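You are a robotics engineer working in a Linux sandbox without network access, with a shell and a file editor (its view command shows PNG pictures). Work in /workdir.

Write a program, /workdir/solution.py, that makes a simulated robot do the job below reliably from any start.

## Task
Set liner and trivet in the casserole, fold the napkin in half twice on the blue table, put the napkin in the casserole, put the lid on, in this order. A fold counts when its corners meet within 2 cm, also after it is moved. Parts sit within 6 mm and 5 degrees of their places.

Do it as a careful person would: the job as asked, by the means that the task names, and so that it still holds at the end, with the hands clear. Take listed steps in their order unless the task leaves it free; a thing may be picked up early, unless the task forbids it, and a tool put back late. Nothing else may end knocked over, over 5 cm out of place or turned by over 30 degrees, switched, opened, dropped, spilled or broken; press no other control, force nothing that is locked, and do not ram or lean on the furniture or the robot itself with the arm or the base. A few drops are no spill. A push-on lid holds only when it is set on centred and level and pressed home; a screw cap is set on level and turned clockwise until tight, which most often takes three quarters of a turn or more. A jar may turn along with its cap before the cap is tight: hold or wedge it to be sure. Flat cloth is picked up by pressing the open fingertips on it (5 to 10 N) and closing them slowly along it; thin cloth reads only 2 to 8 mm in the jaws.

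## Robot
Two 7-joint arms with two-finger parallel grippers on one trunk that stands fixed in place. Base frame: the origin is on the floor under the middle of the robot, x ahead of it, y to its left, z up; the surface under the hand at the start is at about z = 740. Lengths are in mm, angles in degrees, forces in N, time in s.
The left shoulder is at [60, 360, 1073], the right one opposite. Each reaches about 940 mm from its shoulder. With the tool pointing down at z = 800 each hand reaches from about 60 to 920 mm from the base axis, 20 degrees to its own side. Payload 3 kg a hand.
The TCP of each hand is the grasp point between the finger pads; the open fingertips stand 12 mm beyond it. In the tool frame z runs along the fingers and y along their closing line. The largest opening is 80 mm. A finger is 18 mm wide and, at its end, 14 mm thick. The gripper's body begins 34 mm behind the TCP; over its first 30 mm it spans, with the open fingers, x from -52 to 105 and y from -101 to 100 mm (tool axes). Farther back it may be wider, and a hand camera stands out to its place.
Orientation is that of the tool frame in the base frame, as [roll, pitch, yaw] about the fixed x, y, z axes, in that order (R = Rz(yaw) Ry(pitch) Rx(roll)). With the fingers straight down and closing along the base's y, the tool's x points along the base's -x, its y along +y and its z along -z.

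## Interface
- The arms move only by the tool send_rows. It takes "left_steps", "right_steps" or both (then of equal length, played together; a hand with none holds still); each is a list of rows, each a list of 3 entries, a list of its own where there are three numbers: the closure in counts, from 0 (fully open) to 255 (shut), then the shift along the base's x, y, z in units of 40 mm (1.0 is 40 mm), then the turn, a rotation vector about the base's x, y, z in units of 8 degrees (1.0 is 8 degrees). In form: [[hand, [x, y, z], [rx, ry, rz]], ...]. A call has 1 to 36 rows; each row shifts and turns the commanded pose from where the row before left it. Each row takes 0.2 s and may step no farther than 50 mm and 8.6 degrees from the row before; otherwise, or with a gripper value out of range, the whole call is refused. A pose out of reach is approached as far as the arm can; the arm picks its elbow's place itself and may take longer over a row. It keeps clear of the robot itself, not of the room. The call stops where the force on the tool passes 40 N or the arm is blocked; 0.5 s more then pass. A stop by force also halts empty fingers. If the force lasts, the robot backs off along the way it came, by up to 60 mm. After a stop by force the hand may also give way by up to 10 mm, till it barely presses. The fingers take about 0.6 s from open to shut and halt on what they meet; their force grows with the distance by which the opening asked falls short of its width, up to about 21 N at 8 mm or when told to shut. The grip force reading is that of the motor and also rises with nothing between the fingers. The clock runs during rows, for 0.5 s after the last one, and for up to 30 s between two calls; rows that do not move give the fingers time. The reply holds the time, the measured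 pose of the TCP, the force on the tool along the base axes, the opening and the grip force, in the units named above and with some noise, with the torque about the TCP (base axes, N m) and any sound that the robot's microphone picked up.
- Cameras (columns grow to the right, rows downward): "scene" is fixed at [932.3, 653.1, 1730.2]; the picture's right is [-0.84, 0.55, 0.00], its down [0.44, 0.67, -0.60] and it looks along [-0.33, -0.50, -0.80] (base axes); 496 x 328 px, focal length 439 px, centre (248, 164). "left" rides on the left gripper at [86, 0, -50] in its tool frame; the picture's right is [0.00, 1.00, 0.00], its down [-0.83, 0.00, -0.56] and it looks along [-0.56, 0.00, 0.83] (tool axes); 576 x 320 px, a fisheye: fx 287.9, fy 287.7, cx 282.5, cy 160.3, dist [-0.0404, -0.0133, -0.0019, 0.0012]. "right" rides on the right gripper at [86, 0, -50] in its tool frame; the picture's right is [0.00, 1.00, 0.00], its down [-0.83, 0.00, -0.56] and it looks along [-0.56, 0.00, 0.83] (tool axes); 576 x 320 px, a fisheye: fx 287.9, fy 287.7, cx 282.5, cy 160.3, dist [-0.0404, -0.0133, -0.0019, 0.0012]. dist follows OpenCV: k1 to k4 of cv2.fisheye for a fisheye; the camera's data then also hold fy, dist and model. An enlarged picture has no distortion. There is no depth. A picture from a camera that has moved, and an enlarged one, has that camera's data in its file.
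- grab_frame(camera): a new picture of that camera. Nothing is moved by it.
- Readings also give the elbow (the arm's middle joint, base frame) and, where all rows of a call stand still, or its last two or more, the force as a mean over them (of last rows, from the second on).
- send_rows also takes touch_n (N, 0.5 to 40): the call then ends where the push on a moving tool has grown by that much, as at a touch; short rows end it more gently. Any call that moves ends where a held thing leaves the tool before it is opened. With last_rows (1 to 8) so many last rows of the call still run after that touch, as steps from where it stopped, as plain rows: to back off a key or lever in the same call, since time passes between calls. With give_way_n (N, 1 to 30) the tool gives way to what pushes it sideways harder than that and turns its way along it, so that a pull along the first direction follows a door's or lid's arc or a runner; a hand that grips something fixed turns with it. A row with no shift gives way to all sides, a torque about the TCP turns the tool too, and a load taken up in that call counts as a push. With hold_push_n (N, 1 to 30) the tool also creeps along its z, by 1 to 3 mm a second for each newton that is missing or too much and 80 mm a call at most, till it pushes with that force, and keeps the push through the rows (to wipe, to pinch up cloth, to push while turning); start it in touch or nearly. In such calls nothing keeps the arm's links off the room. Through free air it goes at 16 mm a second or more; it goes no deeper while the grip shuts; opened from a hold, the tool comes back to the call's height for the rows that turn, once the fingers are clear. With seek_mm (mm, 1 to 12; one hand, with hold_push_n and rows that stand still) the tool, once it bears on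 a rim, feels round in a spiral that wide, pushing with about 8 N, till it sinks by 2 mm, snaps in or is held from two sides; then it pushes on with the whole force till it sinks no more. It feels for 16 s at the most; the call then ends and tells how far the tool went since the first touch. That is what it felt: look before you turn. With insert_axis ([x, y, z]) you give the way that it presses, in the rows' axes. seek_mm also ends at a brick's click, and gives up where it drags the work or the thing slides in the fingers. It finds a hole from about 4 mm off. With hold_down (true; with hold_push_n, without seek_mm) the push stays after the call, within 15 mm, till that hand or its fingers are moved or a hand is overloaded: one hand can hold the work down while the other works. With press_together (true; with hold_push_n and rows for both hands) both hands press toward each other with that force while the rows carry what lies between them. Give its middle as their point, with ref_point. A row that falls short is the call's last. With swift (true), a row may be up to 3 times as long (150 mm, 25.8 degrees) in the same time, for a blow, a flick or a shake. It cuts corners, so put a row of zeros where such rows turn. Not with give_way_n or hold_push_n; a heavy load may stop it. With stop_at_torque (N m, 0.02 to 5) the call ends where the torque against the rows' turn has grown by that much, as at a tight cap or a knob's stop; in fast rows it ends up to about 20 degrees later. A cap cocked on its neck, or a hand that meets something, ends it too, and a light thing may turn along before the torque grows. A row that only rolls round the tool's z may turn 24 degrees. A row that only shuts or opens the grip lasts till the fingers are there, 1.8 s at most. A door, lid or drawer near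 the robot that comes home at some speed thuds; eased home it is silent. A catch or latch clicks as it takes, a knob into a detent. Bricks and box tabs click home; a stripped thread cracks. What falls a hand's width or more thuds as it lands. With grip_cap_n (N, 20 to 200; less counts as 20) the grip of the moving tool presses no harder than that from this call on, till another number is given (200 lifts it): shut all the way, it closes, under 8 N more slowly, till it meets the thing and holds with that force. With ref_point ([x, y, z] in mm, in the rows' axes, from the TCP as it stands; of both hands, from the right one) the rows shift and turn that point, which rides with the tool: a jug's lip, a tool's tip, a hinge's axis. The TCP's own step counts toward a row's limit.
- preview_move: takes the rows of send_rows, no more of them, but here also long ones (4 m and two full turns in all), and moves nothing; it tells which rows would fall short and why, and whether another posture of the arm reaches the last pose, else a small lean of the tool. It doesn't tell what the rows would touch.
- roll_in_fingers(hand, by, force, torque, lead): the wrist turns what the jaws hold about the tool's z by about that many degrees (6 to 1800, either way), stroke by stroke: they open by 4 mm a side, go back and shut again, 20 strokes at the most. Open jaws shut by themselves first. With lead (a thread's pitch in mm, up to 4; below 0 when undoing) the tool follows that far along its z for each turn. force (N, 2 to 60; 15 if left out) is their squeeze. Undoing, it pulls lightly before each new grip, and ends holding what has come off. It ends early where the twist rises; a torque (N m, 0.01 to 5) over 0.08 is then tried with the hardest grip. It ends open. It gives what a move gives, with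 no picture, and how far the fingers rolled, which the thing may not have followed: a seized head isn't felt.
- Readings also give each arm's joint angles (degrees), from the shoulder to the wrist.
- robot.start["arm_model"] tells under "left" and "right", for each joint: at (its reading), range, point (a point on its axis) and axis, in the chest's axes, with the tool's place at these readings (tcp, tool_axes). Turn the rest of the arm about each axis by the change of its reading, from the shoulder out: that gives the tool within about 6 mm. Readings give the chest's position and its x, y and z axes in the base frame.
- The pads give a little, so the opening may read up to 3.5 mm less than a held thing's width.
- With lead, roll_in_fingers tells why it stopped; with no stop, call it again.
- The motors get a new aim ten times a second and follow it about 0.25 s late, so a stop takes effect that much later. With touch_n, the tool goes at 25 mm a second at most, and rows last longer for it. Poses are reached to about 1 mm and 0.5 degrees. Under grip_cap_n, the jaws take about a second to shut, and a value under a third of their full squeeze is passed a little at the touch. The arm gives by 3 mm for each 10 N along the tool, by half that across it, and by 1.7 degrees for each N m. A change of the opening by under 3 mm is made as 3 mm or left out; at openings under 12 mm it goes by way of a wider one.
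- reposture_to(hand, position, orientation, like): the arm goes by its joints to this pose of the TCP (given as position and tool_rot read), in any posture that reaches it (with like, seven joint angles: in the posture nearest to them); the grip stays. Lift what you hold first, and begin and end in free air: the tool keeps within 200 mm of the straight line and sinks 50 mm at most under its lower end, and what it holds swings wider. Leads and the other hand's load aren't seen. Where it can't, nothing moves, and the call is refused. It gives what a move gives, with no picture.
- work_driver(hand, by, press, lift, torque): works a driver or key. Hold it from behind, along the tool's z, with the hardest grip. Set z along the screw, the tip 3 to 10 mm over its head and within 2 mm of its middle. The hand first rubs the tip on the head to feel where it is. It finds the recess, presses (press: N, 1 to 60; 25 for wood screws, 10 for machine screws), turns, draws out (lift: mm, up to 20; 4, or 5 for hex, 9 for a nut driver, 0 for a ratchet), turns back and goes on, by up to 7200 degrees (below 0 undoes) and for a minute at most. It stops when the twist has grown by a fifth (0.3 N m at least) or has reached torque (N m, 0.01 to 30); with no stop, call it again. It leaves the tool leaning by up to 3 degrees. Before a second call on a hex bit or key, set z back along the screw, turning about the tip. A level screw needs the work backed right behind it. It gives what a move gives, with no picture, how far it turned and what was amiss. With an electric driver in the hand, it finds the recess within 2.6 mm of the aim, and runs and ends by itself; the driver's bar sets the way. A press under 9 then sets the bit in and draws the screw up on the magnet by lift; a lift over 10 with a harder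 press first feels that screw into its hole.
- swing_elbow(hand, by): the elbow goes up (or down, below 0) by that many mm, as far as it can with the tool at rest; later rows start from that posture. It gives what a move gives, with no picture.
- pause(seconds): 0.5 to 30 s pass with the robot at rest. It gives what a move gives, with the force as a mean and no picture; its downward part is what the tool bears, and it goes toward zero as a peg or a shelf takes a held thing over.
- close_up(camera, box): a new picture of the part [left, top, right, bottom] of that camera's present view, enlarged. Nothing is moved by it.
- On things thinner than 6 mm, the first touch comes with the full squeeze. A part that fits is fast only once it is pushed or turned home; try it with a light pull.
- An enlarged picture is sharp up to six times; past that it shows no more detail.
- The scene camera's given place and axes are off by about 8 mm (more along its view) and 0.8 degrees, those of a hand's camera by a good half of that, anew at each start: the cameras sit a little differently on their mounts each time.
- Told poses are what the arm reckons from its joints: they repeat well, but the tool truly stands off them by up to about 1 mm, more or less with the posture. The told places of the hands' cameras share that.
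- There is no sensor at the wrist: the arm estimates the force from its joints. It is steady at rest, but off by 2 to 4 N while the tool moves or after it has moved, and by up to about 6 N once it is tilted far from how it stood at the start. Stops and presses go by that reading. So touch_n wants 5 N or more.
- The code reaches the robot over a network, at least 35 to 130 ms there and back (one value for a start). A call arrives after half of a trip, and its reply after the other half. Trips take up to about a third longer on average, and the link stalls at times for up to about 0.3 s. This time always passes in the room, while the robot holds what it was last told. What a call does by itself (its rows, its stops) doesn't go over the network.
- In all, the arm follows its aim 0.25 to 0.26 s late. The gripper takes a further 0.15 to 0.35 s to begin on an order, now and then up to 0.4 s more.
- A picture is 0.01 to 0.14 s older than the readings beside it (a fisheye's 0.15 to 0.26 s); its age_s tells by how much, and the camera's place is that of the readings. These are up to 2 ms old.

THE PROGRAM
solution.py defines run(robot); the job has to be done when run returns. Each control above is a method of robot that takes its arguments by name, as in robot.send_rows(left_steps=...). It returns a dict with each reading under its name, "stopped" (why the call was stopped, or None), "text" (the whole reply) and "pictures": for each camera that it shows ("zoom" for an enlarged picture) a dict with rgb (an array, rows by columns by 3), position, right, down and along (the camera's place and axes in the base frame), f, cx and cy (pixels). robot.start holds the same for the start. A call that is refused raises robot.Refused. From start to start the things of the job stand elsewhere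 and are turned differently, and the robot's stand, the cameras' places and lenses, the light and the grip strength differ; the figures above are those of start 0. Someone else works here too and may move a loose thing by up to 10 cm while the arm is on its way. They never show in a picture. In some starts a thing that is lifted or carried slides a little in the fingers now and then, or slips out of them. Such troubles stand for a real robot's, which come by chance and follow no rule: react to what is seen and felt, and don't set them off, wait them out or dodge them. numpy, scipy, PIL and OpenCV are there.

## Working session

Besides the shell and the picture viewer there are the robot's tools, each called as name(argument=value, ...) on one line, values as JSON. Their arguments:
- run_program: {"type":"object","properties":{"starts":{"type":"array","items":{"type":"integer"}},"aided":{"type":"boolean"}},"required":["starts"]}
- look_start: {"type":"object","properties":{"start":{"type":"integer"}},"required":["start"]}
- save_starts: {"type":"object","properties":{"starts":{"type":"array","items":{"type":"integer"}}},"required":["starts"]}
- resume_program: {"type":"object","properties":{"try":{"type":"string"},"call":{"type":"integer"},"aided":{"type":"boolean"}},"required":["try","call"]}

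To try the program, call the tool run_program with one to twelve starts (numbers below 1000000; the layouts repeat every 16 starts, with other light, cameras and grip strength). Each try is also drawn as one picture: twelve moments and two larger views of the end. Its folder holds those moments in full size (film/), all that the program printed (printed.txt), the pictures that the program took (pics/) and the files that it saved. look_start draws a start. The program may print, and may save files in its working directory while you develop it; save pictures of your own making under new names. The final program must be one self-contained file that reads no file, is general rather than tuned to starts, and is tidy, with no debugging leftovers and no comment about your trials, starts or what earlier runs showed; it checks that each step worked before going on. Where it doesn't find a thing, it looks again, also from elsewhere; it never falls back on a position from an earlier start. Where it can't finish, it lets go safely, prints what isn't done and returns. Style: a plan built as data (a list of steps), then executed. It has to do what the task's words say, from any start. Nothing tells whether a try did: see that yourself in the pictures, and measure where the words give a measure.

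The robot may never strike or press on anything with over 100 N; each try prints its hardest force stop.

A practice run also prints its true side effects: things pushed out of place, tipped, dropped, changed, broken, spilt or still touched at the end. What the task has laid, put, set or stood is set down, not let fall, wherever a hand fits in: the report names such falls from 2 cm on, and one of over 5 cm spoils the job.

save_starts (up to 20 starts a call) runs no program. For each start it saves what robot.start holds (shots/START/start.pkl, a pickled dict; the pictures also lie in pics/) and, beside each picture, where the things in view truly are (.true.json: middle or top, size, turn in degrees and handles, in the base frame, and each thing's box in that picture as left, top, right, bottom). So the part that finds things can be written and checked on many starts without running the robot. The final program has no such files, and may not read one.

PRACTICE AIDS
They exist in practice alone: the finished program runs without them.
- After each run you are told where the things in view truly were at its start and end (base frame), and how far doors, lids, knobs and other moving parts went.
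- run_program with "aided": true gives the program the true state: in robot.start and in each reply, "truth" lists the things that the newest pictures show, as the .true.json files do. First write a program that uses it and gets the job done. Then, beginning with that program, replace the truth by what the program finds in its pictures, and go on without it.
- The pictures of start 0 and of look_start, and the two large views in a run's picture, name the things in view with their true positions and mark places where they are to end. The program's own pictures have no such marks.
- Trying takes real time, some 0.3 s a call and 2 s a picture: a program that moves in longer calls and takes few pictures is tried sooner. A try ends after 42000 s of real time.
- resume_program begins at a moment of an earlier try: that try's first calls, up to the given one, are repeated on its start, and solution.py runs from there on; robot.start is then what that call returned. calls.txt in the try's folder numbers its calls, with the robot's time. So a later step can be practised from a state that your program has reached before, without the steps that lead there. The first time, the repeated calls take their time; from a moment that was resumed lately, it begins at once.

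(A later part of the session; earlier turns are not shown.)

```bash
cd /workdir; cat dev/src/b_vision.py
```

```text
# ---------------------------------------------------------------- pictures

TABLE_COLOUR = np.array([0.72, 0.86, 1.0])
CLOTH_Z = TABLE_Z + 2


def colour_gains(rgb):
    """Gains that give the table, the bluest large area of a picture, its usual colour."""
    pixels = cv2.GaussianBlur(rgb, (0, 0), 1.5).reshape(-1, 3).astype(float)
    pixels = pixels[pixels.min(1) > 25]
    warmth = pixels[:, 0] / pixels[:, 2]
    table = np.median(pixels[warmth < np.percentile(warmth, 30)], axis=0)
    return TABLE_COLOUR / table * table[2]


def mounted(picture, mount):
    """The camera's place and axes, corrected by a shift and a turn in its own axes."""
    told = np.array([picture['right'], picture['down'], picture['along']], float)
    return picture['position'] + mount[:3] @ told, turn(mount[3:], 1) @ told


class View:
    """A hand camera's picture, sorted by colour, that can be read at points of the room."""

    def __init__(self, picture, gains, mount):
        self.picture = picture
        self.eye, self.axes = mounted(picture, mount)
        rgb = cv2.GaussianBlur(picture['rgb'].astype(np.float32), (0, 0), 0.6) * gains
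        red, green, blue = np.moveaxis(rgb, -1, 0) + 2
        self.area = {'red': red > 1.4 * green,
                     'yellow': (green - blue > 0.13 * (red + green + blue) + 6) & (red < 1.4 * green),
                     'steel': (red > 0.87 * blue) & (red < 1.25 * green) & (green < 1.25 * blue),
                     'blue': red < 0.82 * blue}
        self.contrast = {'red': red - 1.15 * green, 'steel': rgb.min(-1)}

    def read(self, image, points):
        """The values of image where the points appear in it; NaN for those out of view."""
        lens = self.picture
        x, y, z = np.moveaxis((points - self.eye) @ self.axes.T, -1, 0)
        side = np.hypot(x, y) + 1e-9
        angle = np.arctan2(side, z)
        bent = angle * np.polyval([*lens['dist'][::-1], 1], angle ** 2) / side
        where = [lens['cy'] + lens['fy'] * bent * y - 0.5, lens['cx'] + lens['f'] * bent * x - 0.5]
        values = ndimage.map_coordinates(image.astype(np.float32), where, order=1, cval=np.nan)
        return np.where(angle < np.radians(62), values, np.nan)


def grid(centre, half, step):
    """A level square of points."""
    span = np.arange(-half, half + step / 2, step)
    return centre + np.stack(np.meshgrid(span, span, 0.0, indexing='ij'), -1)[:, :, 0]


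def meet(eye, rays, point, normal=UP):
    """Where rays from eye meet a plane."""
    return eye + rays * ((point - eye) @ normal / (rays @ normal))[..., None]


# ---------------------------------------------------------------- round things

Part = namedtuple('Part', 'name colour radius height')
CASSEROLE = Part('casserole', 'red', 124.0, 56.0)
LINER = Part('liner', 'steel', 116.0, 54.0)
TRIVET = Part('trivet', 'steel', 105.0, 20.0)
LID = Part('lid', 'red', 120.0, 10.0)
NAPKIN = Part('napkin', 'yellow', 130.0, CLOTH_Z - TABLE_Z)
CASSEROLE_FOOT = Part('casserole', 'red', 118.0, 0.0)
SPOKES = 180


class Ring(namedtuple('Ring', 'centre normal', defaults=[UP])):
    """The pose of a part's rim."""

    @property
    def tilt(self):
        return np.degrees(np.arccos(min(self.normal[2], 1)))

    def spokes(self, count):
        angles = np.linspace(0, 2 * np.pi, count, endpoint=False)
        return np.column_stack([np.cos(angles), np.sin(angles), 0 * angles]) @ swing(UP, self.normal).T


def match_outline(view, part, guess, reach):
    """The ring near guess at which the part's colour ends best, and the share of it that does."""
    step = max(reach / 55, 2)
    centres = grid(guess.centre, reach, step).reshape(-1, 1, 3)
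    spokes, area = guess.spokes(36), view.area[part.colour]
    inside = view.read(area, centres + spokes * (part.radius - 1.5 - step / 2))
    outside = centres + spokes * (part.radius + 2 + step / 2)
    beyond = np.fmin(view.read(area, outside), view.read(area, outside - guess.normal * part.height))
    ends = inside * (1 - beyond)
    share = np.nansum(ends, 1) / np.maximum(np.isfinite(ends).sum(1), 20)
    share = ndimage.gaussian_filter(share.reshape(2 * [int(np.sqrt(len(share)))]), 0.5).ravel()
    best = guess._replace(centre=centres[share.argmax(), 0])
    return match_outline(view, part, best, 3 * step) if step > 2 else (best, share.max())


def rim_rays(view, part, ring, span):
    """Rays to the sharpest edge within span of the ring, wherever there is one."""
    spokes, radii = ring.spokes(SPOKES), part.radius + np.arange(-span - 2, span + 2.1, 0.2)
    profile = view.read(view.contrast[part.colour], ring.centre + spokes[:, None] * radii[:, None])
    drop = np.nan_to_num(-ndimage.gaussian_filter1d(profile, 3, axis=1, order=1)[:, 9:-9] / 0.2)
    peak = drop.argmax(1)
    found = (drop.max(1) > 2) & (peak > 0) & (peak < drop.shape[1] - 1)
    return (ring.centre + spokes * radii[peak + 9, None] - view.eye)[found]


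def fit_rim(views, part, ring, level=True):
    """Fits the ring to the rim's edge; also gives the share of the rim that lies on an edge.

    A level ring keeps its height; any other is free to rise and tilt.
    """
    def moved(x):
        _, dx, dy, dz, roll, pitch = np.pad(x, (0, 6 - len(x)))
        return Ring(ring.centre + [dx, dy, dz], turn([roll, pitch, 0], 1) @ ring.normal)

    def misfit(x):
        centre, normal = moved(x)
        radii = [np.linalg.norm(meet(view.eye, r, centre, normal) - centre, axis=1) for view, r in zip(views, rays)]
        return np.append(np.concatenate(radii) - part.radius - x[0], np.full(3, 0.3 * x[0]))

    for span in (9, 6, 4, 2.5):
        rays = [rim_rays(view, part, ring, span) for view in views]
        if min(map(len, rays)) < SPOKES / 6:
            return ring, 0.0
        most = np.array([2.5, 12, 12, 12, 8, 8])[:3 if level else 6]
        fit = least_squares(misfit, 0 * most, bounds=(-most, most), loss='cauchy', f_scale=span / 5, xtol=1e-3)
        ring = moved(fit.x)
    fit_rim.grow = fit.x[0]
    rays = [rim_rays(view, part, ring, 5) for view in views]
    return ring, (np.abs(misfit(fit.x[:1])) < 1).sum() / SPOKES / len(views)


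def find_level_rim(view, part, near, support=0.45):
    """The middle of a level rim at the height of near and within 130 mm of it, or None."""
    ring, share = match_outline(view, part, Ring(near), 130)
    ring, seen = fit_rim([view], part, ring)
    return ring.centre if share > 0.4 and seen > support else None


def fit_loose_rim(views, part, guess):
    """Fits a rim that may be some way off the guess in place, height and tilt."""
    shifts = [np.zeros(3)] + [12 * way * sign for way in np.eye(3) for sign in (1, -1)]
    leans = [np.eye(3)] + [turn(heading(angle), 9) for angle in range(0, 360, 90)]
    fits = []
    for lean in leans:
        for shift in shifts:
            fits.append(fit_rim(views, part, Ring(guess.centre + shift, lean @ guess.normal), level=False))
            if fits[-1][1] > 0.5:
                return fits[-1]
    return max(fits, key=lambda fit: fit[1])


# ---------------------------------------------------------------- cloth

def cloth_area(view, near, reach, step):
    """A level grid, and its largest patch of yellow with the stripes between."""
    points = grid(near, reach, step)
    yellow = ndimage.binary_opening(view.read(view.area['yellow'], points) > 0.5, np.ones((3, 3)))
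    labels, count = ndimage.label(ndimage.maximum_filter(yellow, int(28 / step)))
    if count == 0:
        return points, yellow
    return points, yellow & (labels == np.bincount(labels[yellow]).argmax())


class Cloth(namedtuple('Cloth', 'centre line width length')):
    """A cloth's outline: its width lies along the bearing line, its length at right angles."""

    def measures(self, width, length):
        return abs(self.width - width) < 18 and abs(self.length - length) < 18


def find_cloth(view, near, line):
    """The outline of the cloth, with the axis nearest to line as its own, or None."""
    points, cloth = cloth_area(view, near, 260, 0.8)
    if cloth.sum() * 0.8 ** 2 < 4000:
        return None
    points = points[cloth]
    box = cv2.boxPoints(cv2.minAreaRect(points[:, :2].astype(np.float32)))
    line += (bearing(box[1] - box[0]) - line + 45) % 90 - 45
    corners = []
    for quarter in range(4):
        outward = heading(line + 45 + 90 * quarter)
        out = points @ outward
        corners.append(points[out > out.max() - 1.5].mean(0) + outward * 1.5)
    a, b, c, d = corners
    width, length = (a + d - b - c) / 2, (a + b - c - d) / 2
    line = bearing(width + turn(UP, -90) @ length)
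    return Cloth(np.mean(corners, axis=0), line, np.linalg.norm(width), np.linalg.norm(length))


def cloth_ends(view, position, line):
    """How far the cloth reaches behind and ahead of the fingers at position."""
    ahead, along = np.arange(-175, 175, 0.5), np.arange(-18, 19.0)
    points = at(position, CLOTH_Z + 1) + ahead[:, None, None] * heading(line + 90) + along[:, None] * heading(line)
    reached = ahead[(view.read(view.area['yellow'], points) > 0.5).sum(1) >= 3]
    return np.array([-reached.min(), reached.max()]) if len(reached) else np.zeros(2)


def table_edge(view, near):
    """The x at which the table begins."""
    points = grid(at(near, TABLE_Z), 320, 2)
    labels, _ = ndimage.label(ndimage.binary_opening(view.read(view.area['blue'], points) > 0.5, np.ones((5, 5))))
    table = labels == np.bincount(labels[labels > 0], minlength=1).argmax()
    return points[int(np.percentile(table.argmax(0)[table.any(0)], 20)), 0, 0]


def check_middles(view, near):
    """The middles of the yellow checks of the flat napkin, the largest check first."""
    points, cloth = cloth_area(view, near, 230, 0.8)
    labels, count = ndimage.label(cloth)
    checks = sorted((points[labels == k + 1] for k in range(count)), key=len, reverse=True)
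    return np.array([check.mean(0) for check in checks if len(check) > 100]).reshape(-1, 3)


def fit_mount(views, near):
    """The camera's mount error under which all views put the napkin's checks at the same places.

    Also gives by how much they still disagree.
    """
    seen = [check_middles(view, near) for view in views]
    if min(map(len, seen)) < 12:
        return np.zeros(6), np.inf
    pattern = max(seen, key=len)
    rays = np.full((len(views), len(pattern), 3), np.nan)
    for row, view, middles in zip(rays, views, seen):
        gaps = apart((middles - middles[0])[:, None], pattern - pattern[0])
        close = gaps.min(1) < 8
        row[gaps.argmin(1)[close]] = (middles[close] - view.eye) @ view.axes.T
    usable = np.isfinite(rays[..., 0])

    def scatter(mount):
        cameras = [mounted(view.picture, mount) for view in views]
        places = np.array([meet(eye, row @ axes, near) for row, (eye, axes) in zip(rays, cameras)])
        return (places - np.nanmean(places, 0))[usable][:, :2].ravel()

    fit = least_squares(scatter, np.zeros(6), loss='soft_l1', f_scale=0.4)
    return fit.x, np.percentile(np.abs(fit.fun), 85)
```

```bash
cd /workdir; cat dev/src/c_eyes.py; cat dev/src/z_dev.py
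```

```text
# ---------------------------------------------------------------- looking

CAMERA = np.array([86.0, 0.0, -50.0])
LOOKING_LEAN = -27.0
SURVEY = [(hand, np.array([x, SIDE[hand] * y, TABLE_Z]))
          for x, y in ((570, 330), (830, 100), (450, 80), (820, 380), (450, 380)) for hand in HANDS]

# Where the left camera aims from the napkin's middle, from what height and with what yaw.
CALIBRATION_VIEWS = [((0, 130, 0), 440, 0), ((0, 0, 0), 350, 0), ((-110, 0, 0), 400, -85),
                     ((0, 130, 0), 440, -170), ((0, 0, 0), 340, -170)]

# Where the left camera stands to look at a part that the other hand holds.
SIDE_VIEWS = [(-100, 280, 260), (130, 250, 300)]


def mirrored(vector, hand):
    """A vector given for the left hand, for either."""
    return np.multiply(vector, [1.0, SIDE[hand], 1.0])


class Eyes:
    """Finds things with the hand cameras and remembers where they were last seen."""

    def __init__(self, arms):
        self.arms = arms
        self.gains = {}
        self.mount = {hand: np.zeros(6) for hand in HANDS}
        self.top = {part: TABLE_Z + part.height for part in (CASSEROLE, LINER, TRIVET, LID, NAPKIN)}
        self.places = {}
        self.table_edge = None

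    def views(self, hands):
        self.arms.robot.pause(seconds=0.5)
        views = []
        for hand in hands:
            picture = self.arms.robot.grab_frame(camera=hand)['pictures'][hand]
            if hand not in self.gains:
                self.gains[hand] = colour_gains(picture['rgb'])
            views.append(View(picture, self.gains[hand], self.mount[hand]))
        return views

    def look(self, hand, target, offset, yaw):
        """Looks at target from target + offset, or from as near to there as the arm gets."""
        homeward = unit(at(shoulder(hand) - target - offset, 0))
        for pull in range(0, 400, 20):
            eye = target + offset + pull * homeward
            rot = swing(-UP, unit(target - eye)) @ tool(yaw, LOOKING_LEAN)
            position = eye - rot @ CAMERA
            if reach_left(hand, position, rot) > 20:
                break
        self.arms.raise_to(hand, CLEAR_Z)
        self.arms.set_opening(hand, 80)
        self.arms.follow(self.arms.line_to({hand: (position, rot)}, 45))
        return self.views([hand])[0]

    def look_down(self, hand, target, height, yaw=0.0):
        self.arms.make_way(hand, target)
        return self.look(hand, target, UP * height, yaw)

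    def look_from_side(self, hand, target):
        return [self.look(hand, target, mirrored(offset, hand), -90 * SIDE[hand]) for offset in SIDE_VIEWS]

    def survey(self, *parts):
        """Looks over the table from one spot after another till these things are found."""
        best = dict.fromkeys(parts, 0.5)
        for hand, spot in SURVEY:
            view = self.look_down(hand, spot, 450)
            for part in parts:
                near = at(spot, self.top[part])
                if part is NAPKIN:
                    points, cloth = cloth_area(view, near, 440, 3)
                    place, share = points[cloth].sum(0) / max(cloth.sum(), 1), cloth.sum() / 1000
                else:
                    (place, _), share = match_outline(view, part, Ring(near), 440)
                if share > best[part]:
                    best[part], self.places[part] = share, place
            if min(best.values()) > 0.75:
                return
        for part in parts:
            if part not in self.places:
                raise Trouble(f'the {part.name} is not to be seen')

    def locate(self, part, measure):
        """Measures a thing from right above it; looks around if it is not where it was.

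        measure(hand, near) gives the thing's middle, or None, and what else it found.
        """
        for _ in range(4):
            if part not in self.places:
                self.survey(part)
            near = self.places.pop(part)
            centre, found = measure(nearer_hand(near), near)
            if centre is not None:
                self.places[part] = centre
                if apart(centre, near) < 30:
                    return found
        raise Trouble(f'the {part.name} is not to be found')

    def locate_rim(self, part):
        def measure(hand, near):
            centre = find_level_rim(self.look_down(hand, near, 330, -60 * SIDE[hand]), part, near)
            return centre, centre
        return self.locate(part, measure)

    def locate_cloth(self, line, height=400):
        def measure(hand, near):
            view = self.look_down(hand, near, height, line - 180 * (hand == 'left'))
            if self.table_edge is None:
                self.table_edge = table_edge(view, near)
            cloth = find_cloth(view, near, line)
            return cloth and cloth.centre, cloth
        return self.locate(NAPKIN, measure)

    def calibrate(self, hand):
        """Finds how the hand's camera really sits from several views of the flat napkin."""
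        near = self.locate_cloth(90).centre
        views = [self.look_down(hand, near + mirrored(aim, hand), height, yaw * SIDE[hand])
                 for aim, height, yaw in CALIBRATION_VIEWS]
        mount, scatter = fit_mount(views, near)
        if scatter > 0.9:
            raise Trouble(f'the views of the {hand} camera disagree')
        self.mount[hand] = mount


# ---- development logging
import traceback
np.set_printoptions(precision=1, suppress=True, linewidth=200)
TRUTH = {}
LOG = open('log.txt', 'w')
NAMES = {'casserole': 'casserole', 'liner': 'steel liner', 'trivet': 'steel trivet', 'lid': 'casserole lid', 'napkin': 'napkin'}
NOW = {'t': 0, 'n': 0}
def log(*a):
    print('%5.0f #%d' % (NOW['t'], NOW['n']), *a, file=LOG, flush=True)
def true(part):
    return TRUTH.get(NAMES[part.name], {})
class Spy:
    def __init__(s, robot):
        s.r = robot; s.start = robot.start; s.Refused = robot.Refused; s.take(robot.start)
    def take(s, r):
        for t in r.get('truth') or []:
            if 'centre' in t: TRUTH[t['name']] = t
        if 't' in r: NOW['t'] = r['t']
    def __getattr__(s, name):
        def call(**k):
            r = getattr(s.r, name)(**k); NOW['n'] += 1; s.take(r)
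            st = r.get('stopped')
            if st and 'changed by as much' not in st: log('   STOP', st[:110], r['left_position'], r['right_position'])
            elif not st:
                for line in r['text'].split('\n'):
                    if 'out of reach' in line: log('   SHORT', line[:5], line[58:170])
                    if 'thud' in line or 'click' in line: log('   SOUND', line[:150])
            return r
        return call
def after(owner, name, show):
    f = getattr(owner, name) if owner else globals()[name]
    def g(*a, **k):
        r = f(*a, **k)
        try: show(r, *a, **k)
        except Exception: log('LOGERR', traceback.format_exc()[-300:])
        return r
    setattr(owner, name, g) if owner else globals().__setitem__(name, g)
def err(part, c):
    return (c - true(part)['centre'])[:2] if true(part) else ''
def own():
    return np.array(true(NAPKIN)['own_corners'])
def spread():
    C = own(); return round(max(np.linalg.norm(a - b) for a in C for b in C))
after(Eyes, 'survey', lambda r, e, *parts: log('survey', *['%s %s' % (p.name, err(p, e.places[p])) for p in parts]))
after(None, 'fit_mount', lambda r, *a: log('mount', r[0][:3], (r[0][3:] * 10), 'scatter %.2f' % r[1]))
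after(None, 'find_level_rim', lambda r, v, part, near, support=0: log(' rim', part.name, 'close' if support else '', None if r is None else err(part, r), 'grow %.1f' % fit_rim.grow))
after(None, 'table_edge', lambda r, *a: log(' edge', r))
def show_loose(r, views, part, guess):
    ring, su = r; t = true(part)
    mid = ring.centre - ring.normal * (part.height / 2 if part is not LID else -13)
    log(' held', part.name, 'off guess', ring.centre - guess.centre, 'tilt %.1f su %.2f grow %.1f' % (ring.tilt, su, fit_rim.grow), *(['err', mid - t['centre'], 'true tilt', t['tilt']] if t else []))
after(None, 'fit_loose_rim', show_loose)
after(Setter, 'pick', lambda r, s: log(' picked', s.part.name, s.hand, s.arms.width(s.hand), s.arms.pose(s.hand)[0], 'yaw %.0f' % yaw_of(s.hand, s.arms.pose(s.hand)[1])))
def show_low(r, s, ring):
    s.eyes.views([other(s.hand)]); t = true(s.part)
    log(' lowered', s.part.name, 'above seat %.1f' % (s.expected_ring().centre[2] - s.setting.seat), *([np.subtract(t['centre'], true(CASSEROLE)['centre']), t['tilt']] if t else []))
after(Setter, 'lower', show_low)
def show_fit(r, views, part, ring, level=True):
    if level and ring.centre[2] > 740 + part.height + 3: log('  seatfit', part.name, (r[0].centre - ring.centre)[:2], 'su %.2f grow %.1f' % (r[1], fit_rim.grow), *([np.subtract(true(part)['centre'], true(CASSEROLE)['centre']), true(part)['tilt']] if true(part) else []))
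after(None, 'fit_rim', show_fit)
def show_cloth(c, view, near, line):
    if c is None: return log(' cloth none')
    o = []
    if true(NAPKIN):
        F = np.array([heading(c.line), heading(c.line + 90)]).T; K = (np.array(true(NAPKIN)['corners']) - c.centre) @ F
        o = ['box', np.r_[K.min(0), K.max(0)][[0, 2, 1, 3]].round(), 'own', str(((own() - c.centre) @ F).round().astype(int).tolist()).replace(' ', ''), 'S', spread(), 'top', true(NAPKIN)['top_z'] - 740]
    log(' cloth', c.centre[:2].round(), 'line %.1f %.0fx%.0f' % (c.line, c.width, c.length), *o)
after(None, 'find_cloth', show_cloth)
after(Folder, 'slide', lambda r, f, c, s: log(' slid', s[:2]))
CS = []
after(Folder, 'ends', lambda r, f, line: CS.append(own() @ heading(line + 90)) if true(NAPKIN) else None)
after(Folder, 'judge', lambda r, f, fold, before, g: log(' pinch', r, 'w', f.widths(), 'before', before.ravel(), 'gathered', g.ravel(), *(['true', (CS[-1] - CS[-2]).round()] if CS else [])))
after(Folder, 'scoop', lambda r, f, c: log(' scoop', f.widths()))
_release = Folder.release
def release(f, pair):
    f.eyes.views(HANDS); log(' release', f.widths(), *(['S', spread()] if true(NAPKIN) else [])); _release(f, pair)
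Folder.release = release
_carry = carry_out
def carry_out(job, step):
    log('==', step.title); return _carry(job, step)
after(Job, 'clear_hands', lambda r, j: log('!! trouble'))
_run = run
def run(robot):
    _run(Spy(robot)); log('end')
```

```bash
cd /workdir; cat dev/src/d_job.py
```

```text
# ---------------------------------------------------------------- rigid parts

def rim_grips(bearing, yaw, tilt, radius, depth):
    """Grips on a rim, given for the left hand, each as (offset from its middle, tool, tool to carry it with)."""
    def grips(hand, centre):
        side = SIDE[hand]
        for angle in (0, 25, -25, 50, -50, 75, -75):
            offset = heading(side * bearing + angle) * radius - UP * depth
            yield offset, tool(side * yaw + angle, 0, side * tilt), tool(side * yaw)
    return grips


def knob_grips(hand, centre):
    """Grips on the lid's knob, with the wrist leaning ever more toward the shoulder."""
    for lean in range(0, 46, 2):
        rot = tool(bearing(centre - shoulder(hand)) - 180 * SIDE[hand], -lean)
        yield UP * 27, rot, rot


# How a part is set in: into what, the height of its rim once it is seated, the grips to choose
# from, the jaws' opening before, on and after the part, and how far its rim may still be above
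# the seat when the hand touches down. The liner and the trivet leave no room for a finger beside
# them, so the outer fingertip comes down on the rim below. The trivet hangs tilted for that,
# with its far side close to the liner's floor.
Setting = namedtuple('Setting', 'part into seat grips opening held release drop')
LINER_IN = Setting(LINER, CASSEROLE, TABLE_Z + 62, rim_grips(180, -90, 0, 108.5, 11), 33, (1, 6), 12, 25)
TRIVET_IN = Setting(TRIVET, LINER, TABLE_Z + 32, rim_grips(90, 0, 12, 102, 2.5), 33, (1, 6), 17, 32)
LID_ON = Setting(LID, LINER, TABLE_Z + 66, knob_grips, 70, (33, 42), 70, 12)


class Setter:
    """Picks up a round part and sets it in or on the casserole."""

    def __init__(self, arms, eyes, setting):
        self.arms, self.eyes, self.setting, self.part = arms, eyes, setting, setting.part
        self.hand = self.picked_at = self.in_hand = self.carrying = None

    def run(self):
        place = self.eyes.locate_rim(self.setting.into)
        self.pick()
        try:
            self.lift()
            ring = self.align(place)
            self.lower(ring)
        except Trouble:
            self.put_back()
            raise
        self.let_go()
        self.check(place)

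    def holds(self):
        least, most = self.setting.held
        return least < self.arms.width(self.hand) < most

    def expected_ring(self):
        position, rot = self.arms.pose(self.hand)
        return Ring(position + rot @ self.in_hand.centre, rot @ self.in_hand.normal)

    def note_ring(self, ring):
        position, rot = self.arms.pose(self.hand)
        self.in_hand = Ring((ring.centre - position) @ rot, ring.normal @ rot)

    def pick(self):
        arms, centre = self.arms, self.eyes.locate_rim(self.part)
        self.hand = hand = nearer_hand(centre)
        for offset, rot, self.carrying in self.setting.grips(hand, centre):
            if reach_left(hand, centre + offset, rot) > 12:
                break
        else:
            raise Trouble(f'the {self.part.name} is out of reach')
        self.picked_at = centre + offset, rot
        arms.set_opening(hand, self.setting.opening)
        arms.move(hand, centre + offset + UP * 55, rot)
        now = find_level_rim(self.eyes.views([hand])[0], self.part, centre, support=0.2)
        if now is None or apart(now, centre) > 5:
            raise Trouble(f'the {self.part.name} has been moved')
        if arms.feel_down(hand, centre[2] + offset[2]) > centre[2] + offset[2] + 3:
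            raise Trouble(f'the fingers landed on the {self.part.name}')
        arms.grip([hand], 0)
        if not self.holds():
            raise Trouble(f'the fingers missed the {self.part.name}')
        self.note_ring(Ring(centre))

    def lift(self):
        self.arms.raise_to(self.hand, self.picked_at[0][2] + 30, 5)
        self.arms.raise_to(self.hand, CLEAR_Z - 15, 12)

    def bring(self, goal):
        """Moves the hand so that the part's rim comes to goal."""
        (position, rot), ring = self.arms.pose(self.hand), self.expected_ring()
        correction = swing(ring.normal, goal.normal)
        self.arms.move(self.hand, goal.centre + correction @ (position - ring.centre), correction @ rot, 8)

    def align(self, place):
        """Holds the part right over its place, as seen by the other hand."""
        normal = self.carrying @ self.in_hand.normal
        sag = self.part.radius * np.linalg.norm(normal[:2])
        goal = Ring(place + UP * (20 + sag + self.part.height / 2) + normal * self.part.height / 2, normal)
        self.arms.make_way(self.hand, place)
        self.arms.move(self.hand, goal.centre - self.carrying @ self.in_hand.centre, self.carrying, 20)
        for _ in range(4):
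            views = self.eyes.look_from_side(other(self.hand), (goal.centre + place) / 2)
            foot, _ = match_outline(views[0], CASSEROLE_FOOT, Ring(at(place, TABLE_Z + 5)), 110)
            if apart(foot.centre, place) > 9:
                raise Trouble('the casserole has been moved')
            ring, support = fit_loose_rim(views, self.part, self.expected_ring())
            if support < 0.35 or not self.holds():
                raise Trouble(f'the {self.part.name} is not where the hand should hold it')
            self.note_ring(ring)
            self.bring(goal)
            if np.linalg.norm(ring.centre - goal.centre) < 3 and np.linalg.norm(ring.normal - normal) < 0.025:
                return goal
        raise Trouble(f'the {self.part.name} keeps sliding in the fingers')

    def lower(self, ring):
        height = self.arms.pose(self.hand)[0][2] - ring.centre[2]
        self.arms.feel_down(self.hand, self.setting.seat + height - 10)
        if self.holds() and self.expected_ring().centre[2] > self.setting.seat + self.setting.drop:
            raise Trouble(f'the {self.part.name} caught on the way down')

    def let_go(self):
        self.arms.grip([self.hand], self.setting.release)
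        self.arms.raise_to(self.hand, self.arms.pose(self.hand)[0][2] + 30, 8)
        self.arms.raise_to(self.hand, CLEAR_Z)

    def put_back(self):
        """Sets the part, if it is still held, down where it was taken from."""
        if self.holds():
            position, rot = self.picked_at
            self.arms.raise_to(self.hand, CLEAR_Z - 15, 10)
            self.arms.move(self.hand, at(position, CLEAR_Z - 15), rot, 20)
            self.arms.feel_down(self.hand, position[2])
            self.let_go()

    def check(self, place):
        seat = at(place, self.setting.seat)
        self.arms.park(self.hand) if self.hand != nearer_hand(place) else None
        view = self.eyes.look_down(nearer_hand(place), seat, 330, -60 * SIDE[nearer_hand(place)])
        ring, support = fit_rim([view], self.part, Ring(seat))
        if support < 0.45 or apart(ring.centre, seat) > 5:
            raise Trouble(f'the {self.part.name} is not seated')
        self.eyes.top[self.part], self.eyes.places[self.part] = seat[2], ring.centre
        self.eyes.places[CASSEROLE] = at(place, self.eyes.top[CASSEROLE])


# ---------------------------------------------------------------- the napkin

HAND_BODY = np.array([[x, y, -34] for x in (-52, 35) for y in (-101, -50, 0, 50, 101)]
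                     + [[x, y, -34] for x in (70, 105) for y in (-45, 0, 45)], float)
TOUCH_Z = CLOTH_Z + FINGERTIP


def rectangle(line, width, behind, ahead):
    return np.array([heading(line) * u + heading(line + 90) * v
                     for u in np.linspace(-width / 2, width / 2, 7) for v in np.linspace(-behind, ahead, 5)])


def crease_pair(cloth, gap, lean):
    return Pair(*cloth.centre[:2], TOUCH_Z, cloth.line, gap, lean)


# A fold pinches up the cloth's middle line with both hands, lifts it till the halves hang side
# by side, and draws it down along the table. A Fold holds the cloth's width and length before
# it, the hands' place at the pinch, the jaws' opening and push there, the hands' way down and
# the room that the cloth takes meanwhile, both about the spot where it comes to lie, and the
# hands' place at the next pinch.
Fold = namedtuple('Fold', 'size pinch opening push way step footprint then')
FIRST_PINCH = Pair(0, 0, TOUCH_Z, 90, 170)
SECOND_PINCH = Pair(0, 0, TOUCH_Z, 135, 100, 8)
FIRST_END = Pair(0, 0, TOUCH_Z + 5, 45, 166).shifted(45)
SECOND_END = Pair(0, 0, TOUCH_Z + 12, 80, 98, 8, 22).shifted(45)
FIRST_FOLD = Fold((260, 260), FIRST_PINCH, 38, 8, [FIRST_END.shifted(-155, 120), FIRST_END], 10,
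                  rectangle(45, 262, 112, 66), SECOND_PINCH)
SECOND_FOLD = Fold((130, 260), SECOND_PINCH, 44, 11,
                   [SECOND_END.shifted(-170, 116), SECOND_END.shifted(-50, 18), SECOND_END], 7,
                   rectangle(80, 134, 128, 100), SECOND_END.shifted(10, tilt=0))
SCOOP_TILT = 10.0
STOW_LINE = 72.0


class Folder:
    """Folds the napkin and lays it in the casserole, with both hands."""

    def __init__(self, arms, eyes):
        self.arms, self.eyes = arms, eyes

    def room(self, spots, footprint, poses):
        """For each spot, the least margin that cloth and hands have about it."""
        casserole, lid = self.eyes.places[CASSEROLE], self.eyes.places[LID]
        cloth = spots[:, None] + footprint
        margins = [apart(cloth, casserole).min(1) - CASSEROLE.radius, apart(cloth, lid).min(1) - LID.radius,
                   cloth[..., 0].min(1) - self.eyes.table_edge + 15]
        for hand, (position, rot) in poses:
            body = spots[:, None] + position + HAND_BODY @ rot.T
            margins += [reach_left(hand, spots + position, rot),
                        np.where(body[..., 2] < TABLE_Z + 72, apart(body, casserole) - CASSEROLE.radius, np.inf).min(1),
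                        np.where(body[..., 2] < TABLE_Z + 56, apart(body, lid) - 20, np.inf).min(1)]
        return np.min(margins, axis=0)

    def free_spot(self, fold, near):
        spots = grid(np.array([600.0, 0, 0]), 400, 5).reshape(-1, 3)
        poses = [pose for pair in (*fold.way, fold.then) for pose in pair.poses().items()]
        return spots[np.argmax(np.minimum(self.room(spots, fold.footprint, poses), 35) - 0.03 * apart(spots, near))]

    def with_room(self, pair, height=400):
        """The cloth's outline, after sliding it to where both hands can get at it if need be."""
        for _ in range(3):
            cloth = self.eyes.locate_cloth(pair.line, height)
            footprint = rectangle(cloth.line, cloth.width - 20, cloth.length / 2 - 10, cloth.length / 2 - 10)
            shifts = np.array([heading(cloth.line + 90 * k) * d for d in range(0, 120, 5) for k in range(4)])
            room = self.room(at(cloth.centre, 0) + shifts, footprint, pair._replace(line=cloth.line).poses().items())
            shift = shifts[np.argmax(np.minimum(room, 18) - 0.02 * apart(shifts, [0, 0]))]
            if room[0] > 8 or not shift.any():
                return cloth
            self.slide(cloth, shift)
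        raise Trouble('there is no room for the hands at the napkin')

    def slide(self, cloth, shift):
        """Draws the cloth over the table by pressing two fingertips on its leading edge."""
        arms, way, hand = self.arms, unit(shift), nearer_hand(cloth.centre)
        along = abs(way @ heading(cloth.line)) > 0.7
        spot = cloth.centre + way * ((cloth.width if along else cloth.length) / 2 - 30)
        rot = tool(cloth.line - 90 * (not along) - 180 * (hand == 'left' and along))
        arms.move(hand, at(spot, TOUCH_Z + 90), rot)
        arms.move(hand, at(spot, TOUCH_Z + 5), rot, 10)
        count = round(np.linalg.norm(shift) / 5)
        arms.send({hand: [arms.still_row(hand)] * 6 + [[0, (shift / 40 / count).tolist(), [0, 0, 0]]] * count},
                  hold_push_n=6)
        arms.raise_to(hand, TOUCH_Z + 45, 10)
        self.eyes.places[NAPKIN] = cloth.centre + shift

    def come_down(self, pair, opening):
        """Brings the hands together high up, and down to pair."""
        for hand in HANDS:
            self.arms.set_opening(hand, opening)
        wide = pair._replace(gap=max(pair.gap, 210), z=TABLE_Z + 140)
        closer = pair._replace(gap=max(pair.gap, 150), z=TABLE_Z + 95)
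        self.arms.move_all(wide.poses())
        self.arms.move_pair([wide, closer], 15)
        self.arms.move_pair([closer, pair._replace(z=TABLE_Z + 60), pair], 6)

    def ends(self, line):
        views = self.eyes.views(HANDS)
        return np.array([cloth_ends(view, self.arms.pose(hand)[0], line) for hand, view in zip(HANDS, views)])

    def widths(self):
        return np.array([self.arms.width(hand) for hand in HANDS])

    def pinch(self, pair, fold):
        """Gathers the cloth between the fingertips; a bad gather is smoothed out again."""
        arms = self.arms
        self.come_down(pair.shifted(up=6), fold.opening)
        before = self.ends(pair.line)
        if np.abs(before - fold.size[1] / 2).max() > 30:
            raise Trouble('the napkin has been moved')
        arms.slide_jaws([fold.opening] * 8, hold_push_n=fold.push)
        arms.slide_jaws([*np.arange(fold.opening - 4, 12, -4), 0, 0, 0], hold_push_n=fold.push)
        gathered = before - self.ends(pair.line)
        good = self.judge(fold, before, gathered)
        if not good:
            arms.slide_jaws(np.arange(14, 70, 4), hold_push_n=fold.push)
        arms.slide_jaws([0 if good else 66] * 2, UP * 8)
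        if not good:
            raise Trouble('the pinch gathered the napkin unevenly')

    def judge(self, fold, before, gathered):
        return 1 < self.widths().min() and self.widths().max() < 7

    def release(self, pair):
        """Opens the jaws and takes the hands up and away from the crease."""
        self.arms.grip(HANDS, 30)
        off = pair.shifted(15, 40)
        self.arms.move_pair([pair, off])
        self.arms.move_pair([off, off._replace(z=CLEAR_Z, tilt=0, gap=pair.gap + 100)], 25)

    def fold(self, fold):
        cloth = self.with_room(fold.pinch)
        if not cloth.measures(*fold.size):
            raise Trouble('the napkin does not lie as it should for this fold')
        spot = self.free_spot(fold, cloth.centre)
        pair = fold.pinch.about(cloth.centre)._replace(line=cloth.line)
        self.pinch(pair, fold)
        way = [key.about(spot) for key in fold.way]
        held = pair.shifted(up=5, gap=way[0].gap)
        self.arms.move_pair([held, held.shifted(up=121), way[0]], 10)
        self.arms.move_pair(way, fold.step)
        self.release(way[-1])
        self.eyes.places[NAPKIN] = at(spot, CLOTH_Z)
        if not self.eyes.locate_cloth(fold.then.line).measures(130, fold.size[0]):
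            raise Trouble('the corners do not meet')

    def scoop(self, cloth):
        """Slips a fingertip of each hand under the folded napkin's last crease and grips it."""
        ahead = heading(cloth.line + 90)
        sine, cosine = np.sin(np.radians(SCOOP_TILT)), np.cos(np.radians(SCOOP_TILT))
        closing, fingers = ahead * cosine - UP * sine, -ahead * sine - UP * cosine
        crease = at(cloth.centre + ahead * cloth.length / 2, CLOTH_Z + 14 * sine)

        def front_tip_at(forward, up, opening):
            position = crease + ahead * forward + UP * up - closing * opening / 2 - fingers * FINGERTIP
            return Pair(*position, cloth.line, SECOND_END.gap, SECOND_END.lean, SCOOP_TILT)

        before, under, shut = front_tip_at(6, 0, 60), front_tip_at(-15, 11, 60), front_tip_at(-23, 11, 4)
        self.come_down(before, 60)
        self.arms.move_pair([before, front_tip_at(-5, 0, 60), under], 3)
        self.arms.slide_jaws([*range(54, 11, -6), 0, 0], np.subtract(shut[:3], under[:3]))
        self.arms.slide_jaws([0] * 3)
        if self.widths().min() < 1.5 or self.widths().max() < 2.6:
            self.release(shut)
            raise Trouble('the fingers did not get the whole crease')
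        return shut

    def stow(self):
        place = self.eyes.locate_rim(LINER)
        cloth = self.with_room(SECOND_FOLD.then, 300)
        if not cloth.measures(130, 130):
            raise Trouble('the napkin does not lie folded')
        pair = self.scoop(cloth)
        floor = TRIVET_IN.seat - 15
        middle = Pair(*place[:2], floor + FINGERTIP, STOW_LINE, pair.gap, pair.lean)
        above, end = middle.shifted(-68, 185), middle.shifted(48, 24, tilt=15)
        hanging = pair.shifted(-70, tilt=0)
        self.arms.move_pair([pair, pair.shifted(-10, 20), hanging._replace(z=TABLE_Z + 145), hanging._replace(z=above.z)], 10)
        self.arms.move_pair([hanging._replace(z=above.z), above], 15)
        self.arms.move_pair([above, middle.shifted(-68, 124), end.shifted(-25, 10), end], 7)
        self.release(end)
        self.eyes.top[NAPKIN] = floor + 8
        self.eyes.places[NAPKIN] = at(place, floor + 8)
        cloth = self.eyes.locate_cloth(STOW_LINE, 330)
        if apart(cloth.centre, place) > 25 or not cloth.measures(130, 130):
            raise Trouble('the napkin does not lie folded in the casserole')


# ---------------------------------------------------------------- the plan

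class Job:
    """The actions that the plan's steps name."""

    def __init__(self, robot):
        self.arms = Arms(robot)
        self.eyes = Eyes(self.arms)
        self.folder = Folder(self.arms, self.eyes)

    def find(self, *parts):
        self.eyes.survey(*parts)

    def calibrate(self, hand):
        self.eyes.calibrate(hand)

    def set_in(self, setting):
        Setter(self.arms, self.eyes, setting).run()

    def fold(self, fold):
        self.folder.fold(fold)

    def stow(self):
        self.folder.stow()

    def clear_hands(self):
        """Lets go of whatever the fingers are on and lifts both hands clear."""
        shut = [hand for hand in HANDS if self.arms.width(hand) < 25]
        if shut:
            self.arms.grip(shut, 30)
        low = {hand: self.arms.pose(hand) for hand in HANDS if self.arms.pose(hand)[0][2] < CLEAR_Z - 5}
        if low:
            self.arms.follow(self.arms.line_to({h: (at(p, CLEAR_Z), rot) for h, (p, rot) in low.items()}, 12))


Step = namedtuple('Step', 'title action arguments tries')
PLAN = [
    Step('find the things', Job.find, (CASSEROLE, LINER, TRIVET, LID, NAPKIN), 2),
    Step('calibrate the left camera', Job.calibrate, ('left',), 3),
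    Step('calibrate the right camera', Job.calibrate, ('right',), 3),
    Step('set the liner in the casserole', Job.set_in, (LINER_IN,), 3),
    Step('set the trivet in the liner', Job.set_in, (TRIVET_IN,), 3),
    Step('fold the napkin in half', Job.fold, (FIRST_FOLD,), 3),
    Step('fold the napkin in half again', Job.fold, (SECOND_FOLD,), 3),
    Step('put the napkin in the casserole', Job.stow, (), 3),
    Step('put the lid on', Job.set_in, (LID_ON,), 1),
]


def carry_out(job, step):
    for _ in range(step.tries):
        try:
            step.action(job, *step.arguments)
            return True
        except (Trouble, job.arms.robot.Refused) as trouble:
            print(f'{step.title}: {trouble}')
            job.clear_hands()
    return False


def run(robot):
    job = Job(robot)
    for number, step in enumerate(PLAN):
        if not carry_out(job, step):
            print('Not done:', '; '.join(left.title for left in PLAN[number:]))
            break
    else:
        print('Done.')
    for hand in HANDS:
        job.arms.park(hand)
```

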